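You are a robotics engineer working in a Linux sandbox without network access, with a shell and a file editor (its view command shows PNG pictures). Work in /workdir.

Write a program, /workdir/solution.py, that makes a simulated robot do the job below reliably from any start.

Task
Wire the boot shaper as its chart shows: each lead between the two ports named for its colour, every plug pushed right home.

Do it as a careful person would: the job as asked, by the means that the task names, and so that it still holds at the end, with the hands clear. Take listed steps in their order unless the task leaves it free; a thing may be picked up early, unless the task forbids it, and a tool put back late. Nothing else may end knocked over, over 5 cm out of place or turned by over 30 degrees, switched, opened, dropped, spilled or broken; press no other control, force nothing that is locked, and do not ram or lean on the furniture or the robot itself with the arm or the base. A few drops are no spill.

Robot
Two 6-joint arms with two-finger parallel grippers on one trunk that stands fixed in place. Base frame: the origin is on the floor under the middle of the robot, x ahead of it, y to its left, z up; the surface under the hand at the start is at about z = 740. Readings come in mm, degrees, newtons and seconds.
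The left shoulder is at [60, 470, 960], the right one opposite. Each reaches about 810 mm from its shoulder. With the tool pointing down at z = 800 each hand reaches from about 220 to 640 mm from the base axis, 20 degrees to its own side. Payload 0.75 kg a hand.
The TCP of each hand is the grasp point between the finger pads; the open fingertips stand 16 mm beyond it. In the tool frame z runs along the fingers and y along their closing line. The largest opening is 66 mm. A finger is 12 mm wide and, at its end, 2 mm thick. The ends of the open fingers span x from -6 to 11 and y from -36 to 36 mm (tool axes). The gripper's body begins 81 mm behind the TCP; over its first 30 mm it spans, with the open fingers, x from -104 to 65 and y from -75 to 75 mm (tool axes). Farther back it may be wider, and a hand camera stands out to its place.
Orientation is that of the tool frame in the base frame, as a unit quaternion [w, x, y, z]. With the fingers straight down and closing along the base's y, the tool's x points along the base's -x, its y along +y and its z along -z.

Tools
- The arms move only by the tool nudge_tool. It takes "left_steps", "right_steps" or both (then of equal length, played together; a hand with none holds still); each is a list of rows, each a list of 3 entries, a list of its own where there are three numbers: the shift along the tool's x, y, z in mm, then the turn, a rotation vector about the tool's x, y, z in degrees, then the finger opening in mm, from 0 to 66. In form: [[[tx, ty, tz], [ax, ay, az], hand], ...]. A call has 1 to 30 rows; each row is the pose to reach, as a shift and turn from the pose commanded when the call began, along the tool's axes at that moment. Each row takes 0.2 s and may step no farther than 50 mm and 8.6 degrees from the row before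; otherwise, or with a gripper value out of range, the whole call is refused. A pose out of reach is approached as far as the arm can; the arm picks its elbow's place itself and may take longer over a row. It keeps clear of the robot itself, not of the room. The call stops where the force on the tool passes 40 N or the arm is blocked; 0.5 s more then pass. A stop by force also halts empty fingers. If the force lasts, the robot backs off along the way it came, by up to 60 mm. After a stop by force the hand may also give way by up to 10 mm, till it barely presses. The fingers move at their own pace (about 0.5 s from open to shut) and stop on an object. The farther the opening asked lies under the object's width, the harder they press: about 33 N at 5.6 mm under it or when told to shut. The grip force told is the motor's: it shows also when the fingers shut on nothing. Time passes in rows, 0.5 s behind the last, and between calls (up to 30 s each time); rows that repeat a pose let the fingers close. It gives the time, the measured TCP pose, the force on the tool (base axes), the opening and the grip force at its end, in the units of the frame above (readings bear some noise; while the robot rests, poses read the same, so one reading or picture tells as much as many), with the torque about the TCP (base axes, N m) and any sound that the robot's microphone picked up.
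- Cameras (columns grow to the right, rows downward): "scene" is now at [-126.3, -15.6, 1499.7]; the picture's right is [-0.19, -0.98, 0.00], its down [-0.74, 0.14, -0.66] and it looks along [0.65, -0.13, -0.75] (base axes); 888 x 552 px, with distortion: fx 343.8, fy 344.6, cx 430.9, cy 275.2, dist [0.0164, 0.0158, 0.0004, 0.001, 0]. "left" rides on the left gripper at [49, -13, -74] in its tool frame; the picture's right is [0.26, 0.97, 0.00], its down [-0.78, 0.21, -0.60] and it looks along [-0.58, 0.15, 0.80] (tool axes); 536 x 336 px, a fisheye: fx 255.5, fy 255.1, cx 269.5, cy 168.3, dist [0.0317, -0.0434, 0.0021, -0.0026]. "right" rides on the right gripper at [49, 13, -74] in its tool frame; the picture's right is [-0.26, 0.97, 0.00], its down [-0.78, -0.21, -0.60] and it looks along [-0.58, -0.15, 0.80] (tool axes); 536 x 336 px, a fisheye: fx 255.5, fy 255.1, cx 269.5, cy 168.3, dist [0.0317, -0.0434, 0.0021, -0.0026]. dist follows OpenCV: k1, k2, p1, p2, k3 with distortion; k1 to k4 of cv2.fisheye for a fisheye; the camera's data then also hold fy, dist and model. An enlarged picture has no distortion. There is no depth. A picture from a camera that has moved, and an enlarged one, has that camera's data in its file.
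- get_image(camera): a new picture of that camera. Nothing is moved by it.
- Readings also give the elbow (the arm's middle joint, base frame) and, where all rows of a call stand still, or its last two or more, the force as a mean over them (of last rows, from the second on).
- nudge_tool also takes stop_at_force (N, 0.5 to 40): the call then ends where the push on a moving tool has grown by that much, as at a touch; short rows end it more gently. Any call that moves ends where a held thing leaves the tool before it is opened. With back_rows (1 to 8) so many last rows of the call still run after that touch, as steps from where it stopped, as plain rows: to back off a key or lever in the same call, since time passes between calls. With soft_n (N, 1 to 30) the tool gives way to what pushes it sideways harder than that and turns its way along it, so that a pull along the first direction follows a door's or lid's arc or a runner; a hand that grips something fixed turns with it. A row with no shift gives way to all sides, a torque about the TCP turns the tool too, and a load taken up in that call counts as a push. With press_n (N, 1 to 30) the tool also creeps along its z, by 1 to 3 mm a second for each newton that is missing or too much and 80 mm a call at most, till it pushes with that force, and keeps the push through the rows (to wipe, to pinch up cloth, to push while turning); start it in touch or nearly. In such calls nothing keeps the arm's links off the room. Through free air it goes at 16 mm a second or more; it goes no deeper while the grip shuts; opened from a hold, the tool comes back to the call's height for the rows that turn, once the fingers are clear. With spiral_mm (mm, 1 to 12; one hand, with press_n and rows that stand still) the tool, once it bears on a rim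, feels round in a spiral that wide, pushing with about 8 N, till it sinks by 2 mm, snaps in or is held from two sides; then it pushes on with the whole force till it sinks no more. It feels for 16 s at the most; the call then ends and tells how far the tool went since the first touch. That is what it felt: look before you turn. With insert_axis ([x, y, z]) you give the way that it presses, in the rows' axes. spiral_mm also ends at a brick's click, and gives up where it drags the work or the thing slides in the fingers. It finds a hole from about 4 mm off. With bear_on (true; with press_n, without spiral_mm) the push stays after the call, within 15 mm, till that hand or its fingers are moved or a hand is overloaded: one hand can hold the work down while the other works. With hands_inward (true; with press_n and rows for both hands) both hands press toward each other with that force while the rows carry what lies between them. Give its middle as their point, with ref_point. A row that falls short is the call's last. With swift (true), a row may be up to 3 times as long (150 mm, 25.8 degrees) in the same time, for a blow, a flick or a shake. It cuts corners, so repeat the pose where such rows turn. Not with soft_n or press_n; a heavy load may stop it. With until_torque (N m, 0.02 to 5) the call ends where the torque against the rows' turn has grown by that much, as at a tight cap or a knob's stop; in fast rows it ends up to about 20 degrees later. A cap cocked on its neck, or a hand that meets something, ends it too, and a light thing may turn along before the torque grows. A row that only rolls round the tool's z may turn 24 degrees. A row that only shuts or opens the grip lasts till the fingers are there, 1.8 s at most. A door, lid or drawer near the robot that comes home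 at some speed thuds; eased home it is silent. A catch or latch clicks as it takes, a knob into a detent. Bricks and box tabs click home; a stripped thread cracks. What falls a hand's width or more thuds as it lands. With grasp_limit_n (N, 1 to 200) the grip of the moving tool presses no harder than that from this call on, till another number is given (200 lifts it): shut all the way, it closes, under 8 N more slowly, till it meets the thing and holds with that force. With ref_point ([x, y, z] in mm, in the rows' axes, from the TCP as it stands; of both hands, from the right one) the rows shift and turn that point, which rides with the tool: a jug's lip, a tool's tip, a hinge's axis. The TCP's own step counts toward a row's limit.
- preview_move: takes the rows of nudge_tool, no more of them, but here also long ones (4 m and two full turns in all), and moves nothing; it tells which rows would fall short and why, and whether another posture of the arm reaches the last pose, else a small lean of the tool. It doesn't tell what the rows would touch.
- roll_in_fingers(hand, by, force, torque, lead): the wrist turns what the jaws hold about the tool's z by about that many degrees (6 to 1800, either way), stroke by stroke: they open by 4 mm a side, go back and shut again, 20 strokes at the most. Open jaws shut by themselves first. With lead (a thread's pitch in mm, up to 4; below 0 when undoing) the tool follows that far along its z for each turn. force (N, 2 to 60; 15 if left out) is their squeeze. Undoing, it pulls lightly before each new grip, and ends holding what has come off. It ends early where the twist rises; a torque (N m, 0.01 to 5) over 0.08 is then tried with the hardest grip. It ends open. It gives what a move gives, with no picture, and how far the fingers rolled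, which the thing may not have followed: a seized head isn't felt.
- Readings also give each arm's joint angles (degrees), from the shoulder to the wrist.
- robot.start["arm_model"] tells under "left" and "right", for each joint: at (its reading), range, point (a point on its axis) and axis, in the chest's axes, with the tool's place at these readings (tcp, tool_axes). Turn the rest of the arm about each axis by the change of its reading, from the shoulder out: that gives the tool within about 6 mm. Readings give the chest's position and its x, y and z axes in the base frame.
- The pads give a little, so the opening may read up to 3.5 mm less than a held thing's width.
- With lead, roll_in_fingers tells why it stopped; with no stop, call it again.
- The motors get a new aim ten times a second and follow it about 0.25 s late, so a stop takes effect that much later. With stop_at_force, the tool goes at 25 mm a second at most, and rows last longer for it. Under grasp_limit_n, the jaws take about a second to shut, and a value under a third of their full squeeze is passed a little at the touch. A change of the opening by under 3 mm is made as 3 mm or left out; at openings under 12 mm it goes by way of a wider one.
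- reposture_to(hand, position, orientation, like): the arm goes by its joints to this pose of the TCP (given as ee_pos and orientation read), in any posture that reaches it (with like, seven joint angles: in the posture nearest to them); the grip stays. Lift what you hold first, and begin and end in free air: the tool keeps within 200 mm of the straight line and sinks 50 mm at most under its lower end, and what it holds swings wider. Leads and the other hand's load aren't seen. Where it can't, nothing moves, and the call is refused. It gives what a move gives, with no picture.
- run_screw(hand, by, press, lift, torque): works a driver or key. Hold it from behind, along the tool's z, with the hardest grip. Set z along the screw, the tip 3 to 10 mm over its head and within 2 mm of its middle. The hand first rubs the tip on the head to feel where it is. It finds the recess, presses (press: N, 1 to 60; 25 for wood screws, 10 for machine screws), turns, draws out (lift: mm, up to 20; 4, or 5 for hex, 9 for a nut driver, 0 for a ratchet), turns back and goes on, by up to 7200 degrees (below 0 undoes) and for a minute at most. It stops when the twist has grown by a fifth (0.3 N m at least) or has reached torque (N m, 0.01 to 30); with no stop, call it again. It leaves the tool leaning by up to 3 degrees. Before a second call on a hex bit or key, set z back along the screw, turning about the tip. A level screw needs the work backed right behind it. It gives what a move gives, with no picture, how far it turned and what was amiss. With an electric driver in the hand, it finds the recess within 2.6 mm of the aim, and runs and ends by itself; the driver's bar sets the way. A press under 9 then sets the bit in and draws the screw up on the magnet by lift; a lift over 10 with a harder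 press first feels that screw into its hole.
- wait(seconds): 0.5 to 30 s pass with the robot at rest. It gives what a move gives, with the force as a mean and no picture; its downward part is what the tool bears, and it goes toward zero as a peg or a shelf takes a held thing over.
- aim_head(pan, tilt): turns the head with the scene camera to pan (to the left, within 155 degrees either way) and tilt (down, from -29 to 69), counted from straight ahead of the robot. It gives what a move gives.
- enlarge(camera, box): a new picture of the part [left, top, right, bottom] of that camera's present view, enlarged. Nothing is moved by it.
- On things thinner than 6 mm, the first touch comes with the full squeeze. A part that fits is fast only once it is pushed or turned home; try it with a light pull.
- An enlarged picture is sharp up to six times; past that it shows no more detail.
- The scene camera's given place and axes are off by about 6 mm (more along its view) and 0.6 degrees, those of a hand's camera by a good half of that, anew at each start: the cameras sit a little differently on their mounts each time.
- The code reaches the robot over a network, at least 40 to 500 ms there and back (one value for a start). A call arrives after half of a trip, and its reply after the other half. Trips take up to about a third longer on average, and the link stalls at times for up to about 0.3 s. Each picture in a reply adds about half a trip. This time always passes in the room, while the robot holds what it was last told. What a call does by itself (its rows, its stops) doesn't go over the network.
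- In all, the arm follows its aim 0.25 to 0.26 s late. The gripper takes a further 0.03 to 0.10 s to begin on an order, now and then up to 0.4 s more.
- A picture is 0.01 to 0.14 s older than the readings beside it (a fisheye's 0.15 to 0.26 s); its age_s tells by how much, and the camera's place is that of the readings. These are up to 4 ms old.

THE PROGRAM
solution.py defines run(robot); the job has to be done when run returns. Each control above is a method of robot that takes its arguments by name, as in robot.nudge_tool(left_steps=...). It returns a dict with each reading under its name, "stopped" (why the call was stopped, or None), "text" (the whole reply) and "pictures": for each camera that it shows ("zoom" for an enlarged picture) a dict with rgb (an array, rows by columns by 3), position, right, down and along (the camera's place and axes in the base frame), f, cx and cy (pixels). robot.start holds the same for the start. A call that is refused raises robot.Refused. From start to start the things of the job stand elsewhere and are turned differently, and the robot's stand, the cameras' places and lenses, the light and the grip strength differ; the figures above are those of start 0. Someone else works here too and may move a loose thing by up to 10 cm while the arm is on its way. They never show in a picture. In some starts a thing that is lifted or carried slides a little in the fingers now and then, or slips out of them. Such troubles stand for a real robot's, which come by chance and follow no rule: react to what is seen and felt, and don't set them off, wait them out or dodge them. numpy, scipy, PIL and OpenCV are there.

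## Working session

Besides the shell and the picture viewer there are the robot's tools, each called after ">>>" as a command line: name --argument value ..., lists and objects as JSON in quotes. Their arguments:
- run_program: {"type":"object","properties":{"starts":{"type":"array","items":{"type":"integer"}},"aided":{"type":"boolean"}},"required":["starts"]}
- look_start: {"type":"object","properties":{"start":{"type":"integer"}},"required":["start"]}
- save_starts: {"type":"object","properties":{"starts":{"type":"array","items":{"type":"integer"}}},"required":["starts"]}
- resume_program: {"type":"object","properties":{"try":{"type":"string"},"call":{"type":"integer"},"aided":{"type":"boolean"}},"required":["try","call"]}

Start 0 reads:
t: 0.0
left_ee_pos: [350.1, 50.0, 995.8]
left_orientation: [-0.005, 0.001, 1.0, 0.005]
left_contact_force: [-0.5, -0.2, -0.5]
left_moment: [0.03, -0.02, 0.01]
left_finger_gap: 66.0
left_finger_force: 0.1
left_joint angles: [55.3, 33.1, 0.0, 53.7, 0.1, 94.1, 55.2]
left_elbow: [182.0, 294.0, 1179.0]
right_ee_pos: [325.1, -263.1, 1121.3]
right_orientation: [-0.003, -0.001, 1.0, -0.003]
right_contact_force: [0.3, 0.5, 1.0]
right_moment: [-0.04, 0.04, 0.0]
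right_finger_gap: 66.0
right_finger_force: 0.3
right_joint angles: [38.0, -3.0, 0.0, 81.8, 0.0, 101.7, 37.8]
right_elbow: [94.9, -442.9, 1263.0]
chest position: [-0.1, -0.0, 960.2]
chest axes: [[1.0, -0.0002, 0.0], [0.0002, 1.0, 0.0], [0.0, 0.0, 1.0]]
head pan, tilt: [-10.9, 48.5]
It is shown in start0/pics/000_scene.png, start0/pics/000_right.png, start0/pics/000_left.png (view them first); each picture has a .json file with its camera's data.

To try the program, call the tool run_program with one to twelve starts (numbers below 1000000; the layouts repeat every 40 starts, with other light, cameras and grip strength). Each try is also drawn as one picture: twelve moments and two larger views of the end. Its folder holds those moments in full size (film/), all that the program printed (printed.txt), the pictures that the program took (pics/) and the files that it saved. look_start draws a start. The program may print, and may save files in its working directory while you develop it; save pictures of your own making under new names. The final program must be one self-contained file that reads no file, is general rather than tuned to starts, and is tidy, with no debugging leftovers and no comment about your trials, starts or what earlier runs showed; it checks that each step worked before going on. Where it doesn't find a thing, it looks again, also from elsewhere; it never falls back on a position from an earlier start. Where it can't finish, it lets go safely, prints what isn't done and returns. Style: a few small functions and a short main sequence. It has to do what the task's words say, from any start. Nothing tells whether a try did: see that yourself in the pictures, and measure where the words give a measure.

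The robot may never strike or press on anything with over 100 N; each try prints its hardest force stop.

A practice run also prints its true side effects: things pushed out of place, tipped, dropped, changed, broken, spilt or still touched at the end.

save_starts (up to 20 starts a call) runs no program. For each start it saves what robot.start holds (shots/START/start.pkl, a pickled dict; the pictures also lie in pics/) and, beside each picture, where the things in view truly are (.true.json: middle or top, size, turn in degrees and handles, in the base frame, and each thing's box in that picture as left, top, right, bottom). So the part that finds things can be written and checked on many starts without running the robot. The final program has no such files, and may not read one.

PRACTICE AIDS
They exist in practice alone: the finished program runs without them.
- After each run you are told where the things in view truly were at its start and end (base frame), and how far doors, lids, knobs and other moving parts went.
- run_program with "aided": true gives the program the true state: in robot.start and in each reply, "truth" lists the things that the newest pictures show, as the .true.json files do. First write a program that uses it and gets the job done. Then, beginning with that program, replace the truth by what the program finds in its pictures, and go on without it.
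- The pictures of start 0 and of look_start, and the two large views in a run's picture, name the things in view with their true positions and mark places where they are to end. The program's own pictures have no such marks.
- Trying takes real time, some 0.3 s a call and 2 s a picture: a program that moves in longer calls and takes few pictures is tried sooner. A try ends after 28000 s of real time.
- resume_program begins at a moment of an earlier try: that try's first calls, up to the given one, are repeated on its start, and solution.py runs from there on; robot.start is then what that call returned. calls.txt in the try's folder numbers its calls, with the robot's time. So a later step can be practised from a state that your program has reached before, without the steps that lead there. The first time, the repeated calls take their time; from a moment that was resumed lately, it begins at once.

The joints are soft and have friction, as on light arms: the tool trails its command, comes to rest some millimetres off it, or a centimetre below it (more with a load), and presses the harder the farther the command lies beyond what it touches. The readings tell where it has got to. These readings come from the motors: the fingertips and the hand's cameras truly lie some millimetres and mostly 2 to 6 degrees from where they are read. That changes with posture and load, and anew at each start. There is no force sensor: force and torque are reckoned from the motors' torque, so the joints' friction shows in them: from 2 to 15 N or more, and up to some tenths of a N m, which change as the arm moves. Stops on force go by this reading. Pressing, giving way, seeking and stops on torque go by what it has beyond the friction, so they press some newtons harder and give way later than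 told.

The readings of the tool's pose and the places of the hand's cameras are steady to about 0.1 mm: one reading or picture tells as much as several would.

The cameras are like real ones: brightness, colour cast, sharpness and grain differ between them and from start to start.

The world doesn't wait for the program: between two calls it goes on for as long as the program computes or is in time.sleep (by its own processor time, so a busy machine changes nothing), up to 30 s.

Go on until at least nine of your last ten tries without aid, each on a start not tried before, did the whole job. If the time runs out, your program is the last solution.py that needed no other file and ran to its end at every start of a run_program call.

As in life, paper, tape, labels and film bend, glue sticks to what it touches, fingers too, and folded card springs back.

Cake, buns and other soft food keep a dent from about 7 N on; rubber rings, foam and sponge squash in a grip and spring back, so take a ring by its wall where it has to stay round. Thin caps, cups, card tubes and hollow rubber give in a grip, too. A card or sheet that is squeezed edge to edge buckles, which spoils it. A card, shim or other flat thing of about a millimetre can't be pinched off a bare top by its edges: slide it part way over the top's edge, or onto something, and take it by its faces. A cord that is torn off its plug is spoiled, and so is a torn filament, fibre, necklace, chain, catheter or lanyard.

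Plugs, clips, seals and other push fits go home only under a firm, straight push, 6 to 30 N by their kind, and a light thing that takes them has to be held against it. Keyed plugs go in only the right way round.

```bash
cd /workdir && ls -laR . | head -50 && cat start0/pics/*.json; nproc; free -g; python3 -V; pip list 2>/dev/null
```

```text
.:
total 16
drwxr-xr-x  4 agent agent 4096 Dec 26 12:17 .
drwxr-xr-x 22 root  root  4096 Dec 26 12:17 ..
drwxr-xr-x  2 agent agent 4096 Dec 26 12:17 pics
drwxr-xr-x  3 agent agent 4096 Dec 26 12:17 start0

./pics:
total 8
drwxr-xr-x 2 agent agent 4096 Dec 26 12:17 .
drwxr-xr-x 4 agent agent 4096 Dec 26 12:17 ..

./start0:
total 12
drwxr-xr-x 3 agent agent 4096 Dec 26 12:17 .
drwxr-xr-x 4 agent agent 4096 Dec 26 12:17 ..
drwxr-xr-x 2 agent agent 4096 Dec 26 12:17 pics

./start0/pics:
total 1220
drwxr-xr-x 2 agent agent   4096 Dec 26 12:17 .
drwxr-xr-x 3 agent agent   4096 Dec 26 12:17 ..
-rw-r--r-- 1 agent agent    272 Jan  1  1970 000_left.json
-rw-r--r-- 1 agent agent 263765 Jan  1  1970 000_left.png
-rw-r--r-- 1 agent agent    276 Jan  1  1970 000_right.json
-rw-r--r-- 1 agent agent 224111 Jan  1  1970 000_right.png
-rw-r--r-- 1 agent agent    273 Jan  1  1970 000_scene.json
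-rw-r--r-- 1 agent agent 736880 Jan  1  1970 000_scene.png
{"position": [302.3, 35.5, 1070.0], "right": [-0.2536, 0.9672, 0.0117], "down": [0.7821, 0.1979, 0.5909], "along": [0.5692, 0.1591, -0.8067], "f": 255.5, "cx": 269.5, "cy": 168.3, "fy": 255.1, "dist": [0.0317, -0.0434, 0.0021, -0.0026], "model": "fisheye", "age_s": 0.232}{"position": [276.8, -250.0, 1195.5], "right": [0.2548, 0.9669, -0.0088], "down": [0.7801, -0.2002, 0.5928], "along": [0.5715, -0.1579, -0.8052], "f": 255.5, "cx": 269.5, "cy": 168.3, "fy": 255.1, "dist": [0.0317, -0.0434, 0.0021, -0.0026], "model": "fisheye", "age_s": 0.234}{"position": [-126.3, -15.6, 1499.7], "right": [-0.1899, -0.9818, 0.0], "down": [-0.7353, 0.1422, -0.6626], "along": [0.6506, -0.1258, -0.749], "f": 343.8, "cx": 430.9, "cy": 275.2, "fy": 344.6, "dist": [0.0164, 0.0158, 0.0004, 0.001, 0], "model": "radial", "age_s": 0.018}2
               total        used        free      shared  buff/cache   available
Mem:               3           0           3           0           0           3
Swap:              0           0           0
Python 3.13.15
```

View /workdir/start0/pics/000_scene.png

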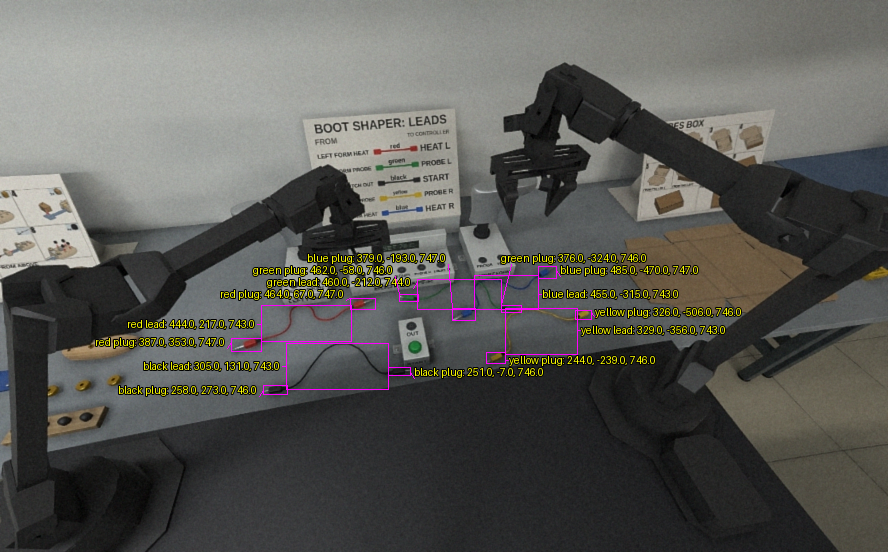

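View /workdir/start0/pics/000_right.png

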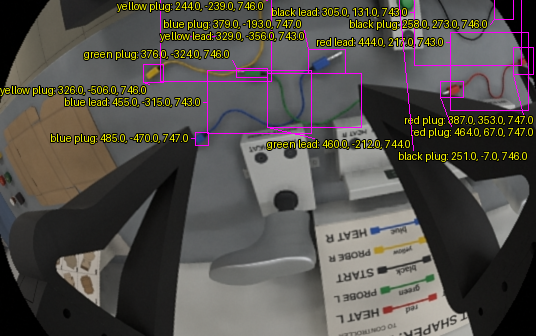

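View /workdir/start0/pics/000_left.png

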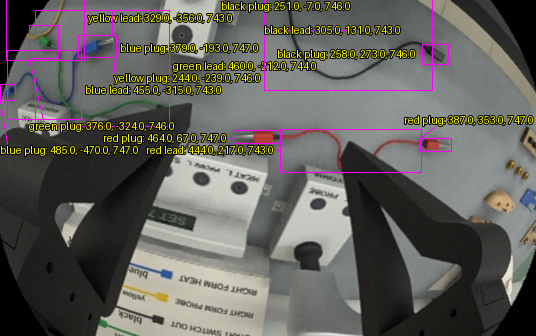

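>>> save_starts --starts '[0,1,2,3,4,5,6,7,8,9,10,11,12,13,14,15,16,17,18,19]'

```text
shots/0: start.pkl, pics/000_scene.true.json, pics/000_right.true.json, pics/000_left.true.json
shots/1: start.pkl, pics/000_scene.true.json, pics/000_right.true.json, pics/000_left.true.json
shots/2: start.pkl, pics/000_scene.true.json, pics/000_right.true.json, pics/000_left.true.json
shots/3: start.pkl, pics/000_scene.true.json, pics/000_right.true.json, pics/000_left.true.json
shots/4: start.pkl, pics/000_scene.true.json, pics/000_right.true.json, pics/000_left.true.json
shots/5: start.pkl, pics/000_scene.true.json, pics/000_right.true.json, pics/000_left.true.json
shots/6: start.pkl, pics/000_scene.true.json, pics/000_right.true.json, pics/000_left.true.json
shots/7: start.pkl, pics/000_scene.true.json, pics/000_right.true.json, pics/000_left.true.json
shots/8: start.pkl, pics/000_scene.true.json, pics/000_right.true.json, pics/000_left.true.json
shots/9: start.pkl, pics/000_scene.true.json, pics/000_right.true.json, pics/000_left.true.json
shots/10: start.pkl, pics/000_scene.true.json, pics/000_right.true.json, pics/000_left.true.json
shots/11: start.pkl, pics/000_scene.true.json, pics/000_right.true.json, pics/000_left.true.json
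shots/12: start.pkl, pics/000_scene.true.json, pics/000_right.true.json, pics/000_left.true.json
shots/13: start.pkl, pics/000_scene.true.json, pics/000_right.true.json, pics/000_left.true.json
shots/14: start.pkl, pics/000_scene.true.json, pics/000_right.true.json, pics/000_left.true.json
shots/15: start.pkl, pics/000_scene.true.json, pics/000_right.true.json, pics/000_left.true.json
shots/16: start.pkl, pics/000_scene.true.json, pics/000_right.true.json, pics/000_left.true.json
shots/17: start.pkl, pics/000_scene.true.json, pics/000_right.true.json, pics/000_left.true.json
shots/18: start.pkl, pics/000_scene.true.json, pics/000_right.true.json, pics/000_left.true.json
shots/19: start.pkl, pics/000_scene.true.json, pics/000_right.true.json, pics/000_left.true.json
```

>>> look_start --start 1

```text
t: 0.0
left_ee_pos: [325.6, 139.7, 1055.8]
left_orientation: [-0.003, 0.001, 1.0, 0.003]
left_contact_force: [0.2, 0.1, -0.3]
left_moment: [0.03, -0.01, -0.01]
left_finger_gap: 66.0
left_finger_force: 0.1
left_joint angles: [51.2, 13.1, 0.0, 73.7, 0.1, 93.8, 51.1]
left_elbow: [139.0, 372.0, 1239.1]
right_ee_pos: [264.0, -120.5, 1076.1]
right_orientation: [-0.003, -0.001, 1.0, -0.005]
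right_contact_force: [-0.3, 0.4, -0.2]
right_moment: [0.0, 0.01, 0.02]
right_finger_gap: 66.0
right_finger_force: 0.0
right_joint angles: [59.7, 9.5, 0.0, 74.7, 0.0, 96.4, 59.6]
right_elbow: [115.0, -376.0, 1245.9]
chest position: [-0.1, 0.0, 959.8]
chest axes: [[1.0, -0.0002, 0.0], [0.0002, 1.0, 0.0], [0.0, 0.0, 1.0]]
head pan, tilt: [14.4, 53.0]
pictures: runs/002_start1/pics/000_scene.png, runs/002_start1/pics/000_right.png, runs/002_start1/pics/000_left.png
```

```bash
cd /workdir && ls shots/0 shots/0/pics; cat shots/0/pics/000_scene.true.json; echo; python3 -c "
import pickle
d=pickle.load(open('shots/0/start.pkl','rb'))
for k,v in d.items():
    if k=='pictures':
        for c,p in v.items(): print(c,{a:(b if a!='rgb' else b.shape) for a,b in p.items()})
    else: print(k,repr(v))
"; python3 -c "
import numpy,scipy,cv2,PIL;print(numpy.__version__,scipy.__version__,cv2.__version__,PIL.__version__)
import importlib
for m in ['torch','sklearn','matplotlib','skimage','mujoco','numba','jax','pytesseract']:
    try: importlib.import_module(m); print(m,'yes')
    except Exception as e: print(m,'no')
"; fc-list | head; which gcc g++ cc; find / -name "*.ttf" -o -name "*.otf" 2>/dev/null | grep -v proc | head
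```

```text
shots/0:
pics
start.pkl

shots/0/pics:
000_left.json
000_left.png
000_left.true.json
000_right.json
000_right.png
000_right.true.json
000_scene.json
000_scene.png
000_scene.true.json
{"time_s": 0.0, "things": [{"name": "red lead", "centre": [444.0, 217.0, 743.0], "corners": [[456.0, 98.0, 747.0], [395.0, 322.0, 747.0], [395.0, 322.0, 747.0], [456.0, 98.0, 747.0]], "top_z": 748.0, "box": [261, 305, 351, 341]}, {"name": "red plug", "centre": [387.0, 353.0, 747.0], "size": [15.0, 15.0, 68.0], "yaw": -83.0, "tilt": 90, "foot_top_z": [740.0, 755.0], "box": [231, 338, 261, 351]}, {"name": "red plug", "centre": [464.0, 67.0, 747.0], "size": [15.0, 15.0, 68.0], "yaw": -72.0, "tilt": 90, "foot_top_z": [740.0, 755.0], "box": [350, 298, 375, 309]}, {"name": "green lead", "centre": [460.0, -212.0, 744.0], "corners": [[455.0, -81.0, 746.0], [455.0, -81.0, 746.0], [383.0, -301.0, 746.0], [467.0, -274.0, 745.0]], "top_z": 746.0, "box": [417, 279, 501, 309]}, {"name": "green plug", "centre": [462.0, -58.0, 746.0], "size": [12.0, 12.0, 52.0], "yaw": 117.0, "tilt": 90, "foot_top_z": [740.0, 752.0], "box": [399, 294, 418, 301]}, {"name": "green plug", "centre": [376.0, -324.0, 746.0], "size": [12.0, 12.0, 52.0], "yaw": 0.0, "tilt": 90, "foot_top_z": [740.0, 752.0], "box": [501, 305, 521, 312]}, {"name": "black lead", "centre": [305.0, 131.0, 743.0], "corners": [[327.0, 82.0, 742.0], [339.0, 169.0, 742.0], [257.0, 249.0, 746.0], [252.0, 17.0, 746.0]], "top_z": 746.0, "box": [286, 343, 388, 389]}, {"name": "black plug", "centre": [258.0, 273.0, 746.0], "size": [12.0, 12.0, 52.0], "yaw": -17.0, "tilt": 90, "foot_top_z": [740.0, 752.0], "box": [263, 385, 287, 394]}, {"name": "black plug", "centre": [251.0, -7.0, 746.0], "size": [12.0, 12.0, 52.0], "yaw": -166.0, "tilt": 90, "foot_top_z":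 [740.0, 752.0], "box": [388, 367, 410, 375]}, {"name": "yellow lead", "centre": [329.0, -356.0, 743.0], "corners": [[319.0, -483.0, 746.0], [342.0, -300.0, 742.0], [251.0, -262.0, 746.0], [319.0, -483.0, 746.0]], "top_z": 746.0, "box": [505, 308, 577, 354]}, {"name": "yellow plug", "centre": [244.0, -239.0, 746.0], "size": [12.0, 12.0, 52.0], "yaw": 1.0, "tilt": 90, "foot_top_z": [740.0, 752.0], "box": [486, 352, 505, 363]}, {"name": "yellow plug", "centre": [326.0, -506.0, 746.0], "size": [12.0, 12.0, 52.0], "yaw": -146.0, "tilt": 90, "foot_top_z": [740.0, 752.0], "box": [575, 310, 591, 319]}, {"name": "blue lead", "centre": [455.0, -315.0, 743.0], "corners": [[473.0, -440.0, 747.0], [466.0, -248.0, 742.0], [391.0, -223.0, 747.0], [473.0, -440.0, 747.0]], "top_z": 748.0, "box": [474, 275, 538, 309]}, {"name": "blue plug", "centre": [379.0, -193.0, 747.0], "size": [15.0, 15.0, 68.0], "yaw": -38.0, "tilt": 90, "foot_top_z": [740.0, 755.0], "box": [452, 308, 475, 320]}, {"name": "blue plug", "centre": [485.0, -470.0, 747.0], "size": [15.0, 15.0, 68.0], "yaw": -82.0, "tilt": 90, "foot_top_z": [740.0, 755.0], "box": [538, 266, 556, 278]}]}
stopped None
text 't: 0.0\nleft_ee_pos: [350.1, 50.0, 995.8]\nleft_orientation: [-0.005, 0.001, 1.0, 0.005]\nleft_contact_force: [-0.5, -0.2, -0.5]\nleft_moment: [0.03, -0.02, 0.01]\nleft_finger_gap: 66.0\nleft_finger_force: 0.1\nleft_joint angles: [55.3, 33.1, 0.0, 53.7, 0.1, 94.1, 55.2]\nleft_elbow: [182.0, 294.0, 1179.0]\nright_ee_pos: [325.1, -263.1, 1121.3]\nright_orientation: [-0.003, -0.001, 1.0, -0.003]\nright_contact_force: [0.3, 0.5, 1.0]\nright_moment: [-0.04, 0.04, 0.0]\nright_finger_gap: 66.0\nright_finger_force: 0.3\nright_joint angles: [38.0, -3.0, 0.0, 81.8, 0.0, 101.7, 37.8]\nright_elbow: [94.9, -442.9, 1263.0]\nchest position: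 [-0.1, -0.0, 960.2]\nchest axes: [[1.0, -0.0002, 0.0], [0.0002, 1.0, 0.0], [0.0, 0.0, 1.0]]\nhead pan, tilt: [-10.9, 48.5]'
t 0.0
left_ee_pos [350.1, 50.0, 995.8]
left_orientation [-0.005, 0.001, 1.0, 0.005]
left_contact_force [-0.5, -0.2, -0.5]
left_moment [0.03, -0.02, 0.01]
left_finger_gap 66.0
left_finger_force 0.1
left_joint angles [55.3, 33.1, 0.0, 53.7, 0.1, 94.1, 55.2]
left_elbow [182.0, 294.0, 1179.0]
right_ee_pos [325.1, -263.1, 1121.3]
right_orientation [-0.003, -0.001, 1.0, -0.003]
right_contact_force [0.3, 0.5, 1.0]
right_moment [-0.04, 0.04, 0.0]
right_finger_gap 66.0
right_finger_force 0.3
right_joint angles [38.0, -3.0, 0.0, 81.8, 0.0, 101.7, 37.8]
right_elbow [94.9, -442.9, 1263.0]
chest position [-0.1, -0.0, 960.2]
chest axes [[1.0, -0.0002, 0.0], [0.0002, 1.0, 0.0], [0.0, 0.0, 1.0]]
head pan, tilt [-10.9, 48.5]
scene {'position': array([-126.3,  -15.6, 1499.7]), 'right': array([-0.1899, -0.9818,  0.    ]), 'down': array([-0.7353,  0.1422, -0.6626]), 'along': array([ 0.6506, -0.1258, -0.749 ]), 'f': 343.8, 'cx': 430.9, 'cy': 275.2, 'fy': 344.6, 'dist': array([0.0164, 0.0158, 0.0004, 0.001 , 0.    ]), 'model': 'radial', 'age_s': 0.018, 'rgb': (552, 888, 3)}
right {'position': array([ 276.8, -250. , 1195.5]), 'right': array([ 0.2548,  0.9669, -0.0088]), 'down': array([ 0.7801, -0.2002,  0.5928]), 'along': array([ 0.5715, -0.1579, -0.8052]), 'f': 255.5, 'cx': 269.5, 'cy': 168.3, 'fy': 255.1, 'dist': array([ 0.0317, -0.0434,  0.0021, -0.0026]), 'model': 'fisheye', 'age_s': 0.234, 'rgb': (336, 536, 3)}
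left {'position': array([ 302.3,   35.5, 1070. ]), 'right': array([-0.2536,  0.9672,  0.0117]), 'down': array([0.7821, 0.1979, 0.5909]), 'along': array([ 0.5692,  0.1591, -0.8067]), 'f': 255.5, 'cx': 269.5, 'cy': 168.3, 'fy': 255.1, 'dist': array([ 0.0317, -0.0434,  0.0021, -0.0026]), 'model': 'fisheye', 'age_s': 0.232, 'rgb': (336, 536, 3)}
arm_model {'left': {'at': [55.32, 33.11, 0.0, 53.7, 0.13, 94.07, 55.2], 'range': [[-175.0, 175.0], [-104.0, 70.0], [0.0, 0.0], [2.0, 178.0], [-175.0, 175.0], [-105.0, 126.0], [-175.0, 175.0]], 'point': [[60.0, 470.0, -48.1], [60.0, 470.0, 0.0], [60.0, 470.0, 0.0], [181.6, 294.2, 218.8], [295.3, 130.0, 229.9], [352.1, 47.9, 235.5], [351.0, 49.1, 130.7]], 'axis': [[0.0, 0.0, -1.0], [0.8223, 0.569, 0.0], [0.0, 0.0, 0.0], [0.8223, 0.569, 0.0], [-0.5682, 0.821, -0.0557], [0.8224, 0.5689, -0.0022], [0.0106, -0.0113, 0.9999]], 'slides': [False, False, False, False, False, False, False], 'tcp': [350.0, 50.2, 35.7], 'tool_axes': [[-1.0, 0.0014, 0.0098], [0.0015, 0.9999, 0.0113], [-0.0098, 0.0113, -0.9999]]}, 'right': {'at': [37.95, -2.97, 0.0, 81.76, 0.01, 101.74, 37.79], 'range': [[-175.0, 175.0], [-104.0, 70.0], [0.0, 0.0], [2.0, 178.0], [-175.0, 175.0], [-105.0, 126.0], [-175.0, 175.0]], 'point': [[60.0, -470.0, -48.0], [60.0, -470.0, 0.0], [60.0, -470.0, 0.0], [94.6, -443.0, 302.7], [249.3, -322.3, 341.6], [326.7, -262.0, 361.0], [325.9, -262.6, 256.2]], 'axis': [[0.0, 0.0, 1.0], [-0.615, 0.7885, 0.0], [0.0, 0.0, 0.0], [-0.615, 0.7885, 0.0], [0.7735, 0.6033, 0.1944], [-0.6151, 0.7885, 0.0002], [-0.0075, -0.0056, -1.0]], 'slides': [False, False, False, False, False, False, False], 'tcp': [325.3, -263.1, 161.3], 'tool_axes': [[-1.0, -0.002, 0.0067], [-0.0021, 1.0, -0.0056], [-0.0067, -0.0056, -1.0]]}}
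2.3.5 1.16.1 4.12.0 12.3.0
torch no
sklearn no
matplotlib no
skimage no
mujoco yes
numba no
jax no
pytesseract no
which: no gcc in (/usr/local/sbin:/usr/local/bin:/usr/sbin:/usr/bin:/sbin:/bin)
which: no g++ in (/usr/local/sbin:/usr/local/bin:/usr/sbin:/usr/bin:/sbin:/bin)
which: no cc in (/usr/local/sbin:/usr/local/bin:/usr/sbin:/usr/bin:/sbin:/bin)
```

View /workdir/runs/002_start1/pics/000_scene.png

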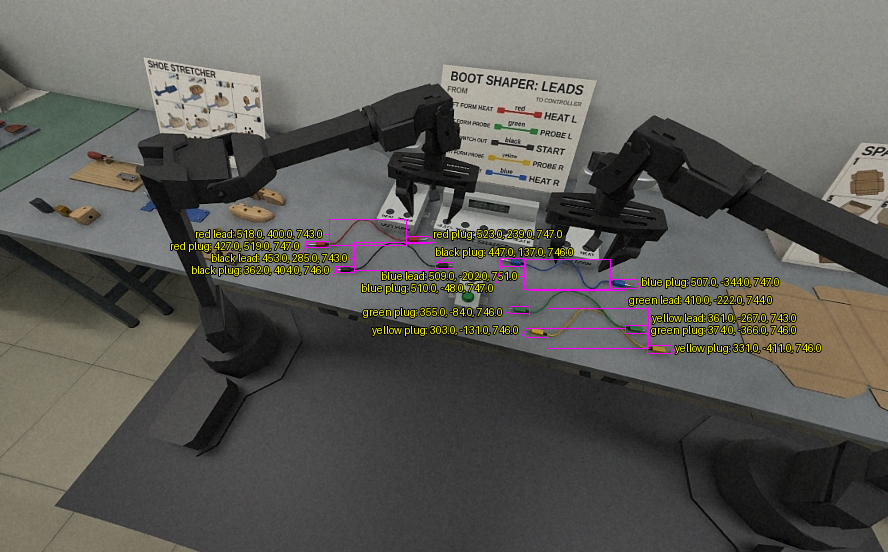

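View /workdir/shots/0/pics/000_scene.png

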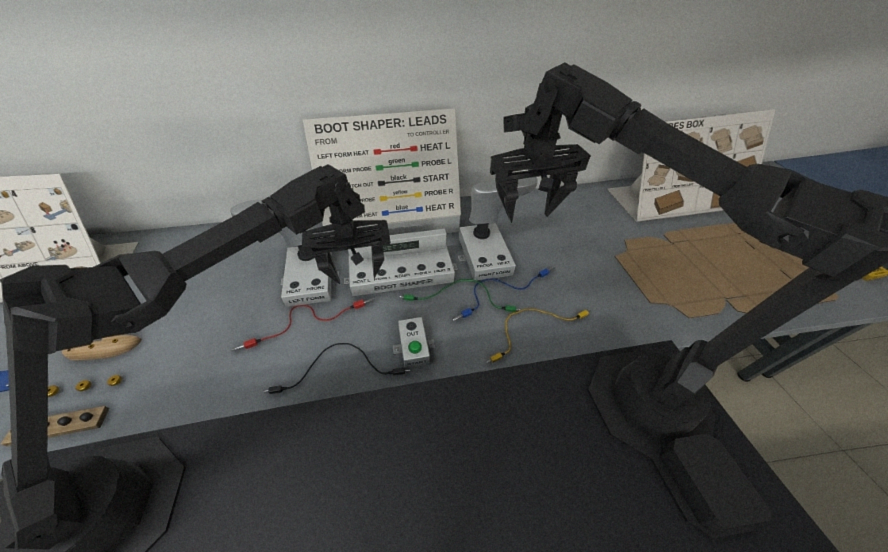

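```bash
cd /workdir && mkdir -p tmp && cat > mont.py <<'E'
import cv2,numpy as np,sys,json
for g in range(0,20,4):
    ims=[]
    for s in range(g,g+4):
        im=cv2.imread(f'shots/{s}/pics/000_scene.png')
        t=json.load(open(f'shots/{s}/pics/000_scene.true.json'))['things']
        b=np.array([x['box'] for x in t]); cx=int((b[:,0].min()+b[:,2].max())/2); 
        x0=max(0,cx-230); y1=min(552,b[:,3].max()+15); y0=max(0,y1-330)
        c=im[y0:y0+330,x0:x0+460]
        c=cv2.resize(c,(920,660),interpolation=cv2.INTER_CUBIC)
        cv2.putText(c,str(s),(10,30),0,1,(0,0,255),2)
        ims.append(c)
    cv2.imwrite(f'tmp/m{g}.png',np.vstack([np.hstack(ims[:2]),np.hstack(ims[2:])]))
E
python3 mont.py
```

```text
Traceback (most recent call last):
  File "/workdir/mont.py", line 7, in <module>
    b=np.array([x['box'] for x in t]); cx=int((b[:,0].min()+b[:,2].max())/2);
                ~^^^^^^^
KeyError: 'box'
```

View /workdir/tmp/m0.png

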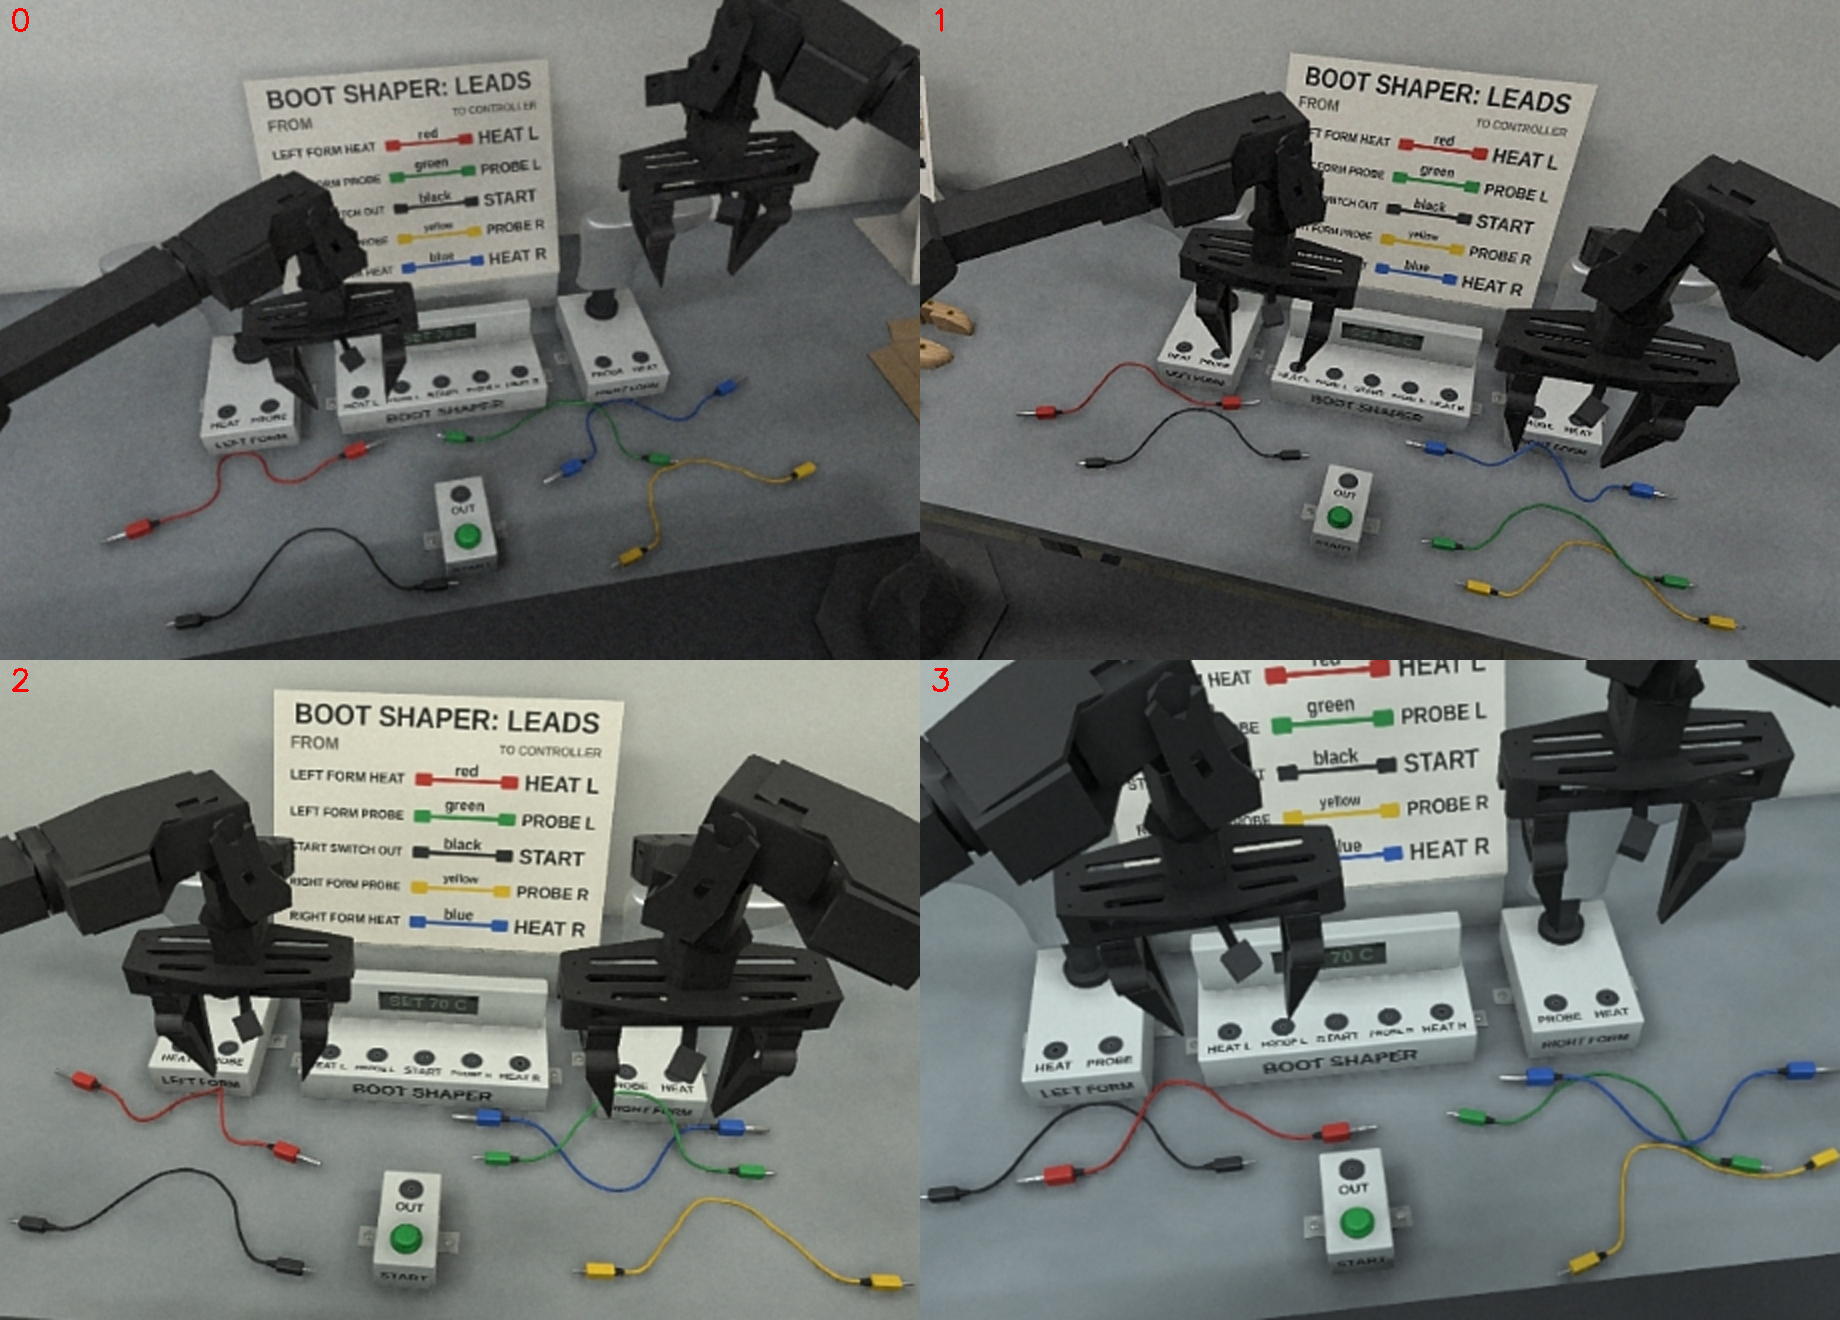

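View /workdir/tmp/m4.png

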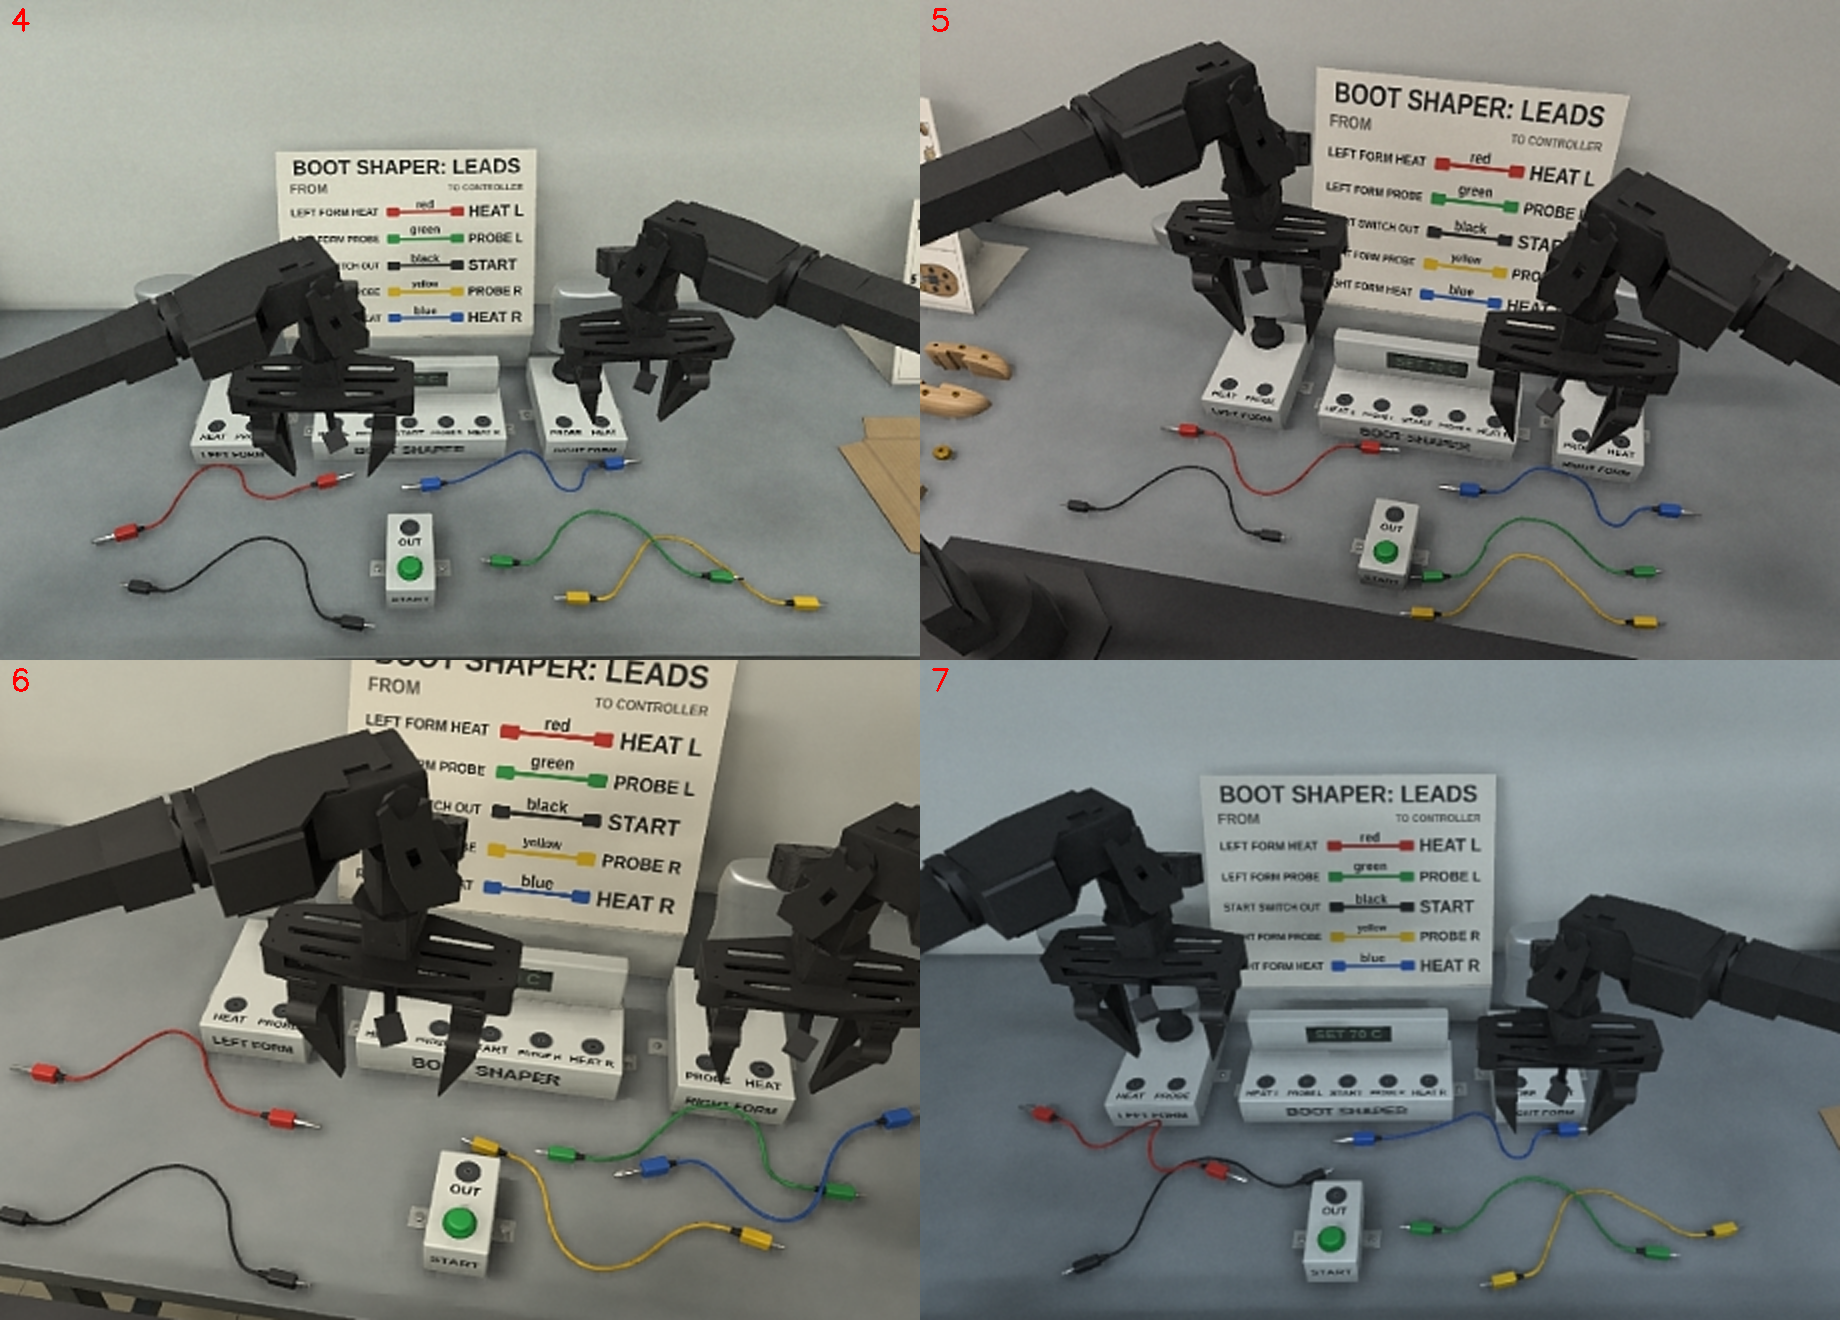

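>>> save_starts --starts '[20,21,22,23,24,25,26,27,28,29,30,31,32,33,34,35,36,37,38,39]'

```text
shots/20: start.pkl, pics/000_scene.true.json, pics/000_right.true.json, pics/000_left.true.json
shots/21: start.pkl, pics/000_scene.true.json, pics/000_right.true.json, pics/000_left.true.json
shots/22: start.pkl, pics/000_scene.true.json, pics/000_right.true.json, pics/000_left.true.json
shots/23: start.pkl, pics/000_scene.true.json, pics/000_right.true.json, pics/000_left.true.json
shots/24: start.pkl, pics/000_scene.true.json, pics/000_right.true.json, pics/000_left.true.json
shots/25: start.pkl, pics/000_scene.true.json, pics/000_right.true.json, pics/000_left.true.json
shots/26: start.pkl, pics/000_scene.true.json, pics/000_right.true.json, pics/000_left.true.json
shots/27: start.pkl, pics/000_scene.true.json, pics/000_right.true.json, pics/000_left.true.json
shots/28: start.pkl, pics/000_scene.true.json, pics/000_right.true.json, pics/000_left.true.json
shots/29: start.pkl, pics/000_scene.true.json, pics/000_right.true.json, pics/000_left.true.json
shots/30: start.pkl, pics/000_scene.true.json, pics/000_right.true.json, pics/000_left.true.json
shots/31: start.pkl, pics/000_scene.true.json, pics/000_right.true.json, pics/000_left.true.json
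shots/32: start.pkl, pics/000_scene.true.json, pics/000_right.true.json, pics/000_left.true.json
shots/33: start.pkl, pics/000_scene.true.json, pics/000_right.true.json, pics/000_left.true.json
shots/34: start.pkl, pics/000_scene.true.json, pics/000_right.true.json, pics/000_left.true.json
shots/35: start.pkl, pics/000_scene.true.json, pics/000_right.true.json, pics/000_left.true.json
shots/36: start.pkl, pics/000_scene.true.json, pics/000_right.true.json, pics/000_left.true.json
shots/37: start.pkl, pics/000_scene.true.json, pics/000_right.true.json, pics/000_left.true.json
shots/38: start.pkl, pics/000_scene.true.json, pics/000_right.true.json, pics/000_left.true.json
shots/39: start.pkl, pics/000_scene.true.json, pics/000_right.true.json, pics/000_left.true.json
```

```bash
cd /workdir && cat > mont.py <<'E'
import cv2,numpy as np,sys,json
for g in range(8,40,16):
    ims=[]
    for s in range(g,g+16):
        im=cv2.imread(f'shots/{s}/pics/000_scene.png')
        t=json.load(open(f'shots/{s}/pics/000_scene.true.json'))['things']
        b=np.array([x['box'] for x in t if 'box' in x]); cx=int((b[:,0].min()+b[:,2].max())/2); 
        x0=min(888-480,max(0,cx-240)); y1=min(552,b[:,3].max()+10); y0=max(0,y1-380)
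        c=im[y0:y0+380,x0:x0+480].copy()
        cv2.putText(c,str(s),(10,30),0,1,(0,0,255),2)
        ims.append(c)
    cv2.imwrite(f'tmp/m{g}.png',np.vstack([np.hstack(ims[i:i+4]) for i in range(0,16,4)]))
E
python3 mont.py
```

```text
(no output)
```

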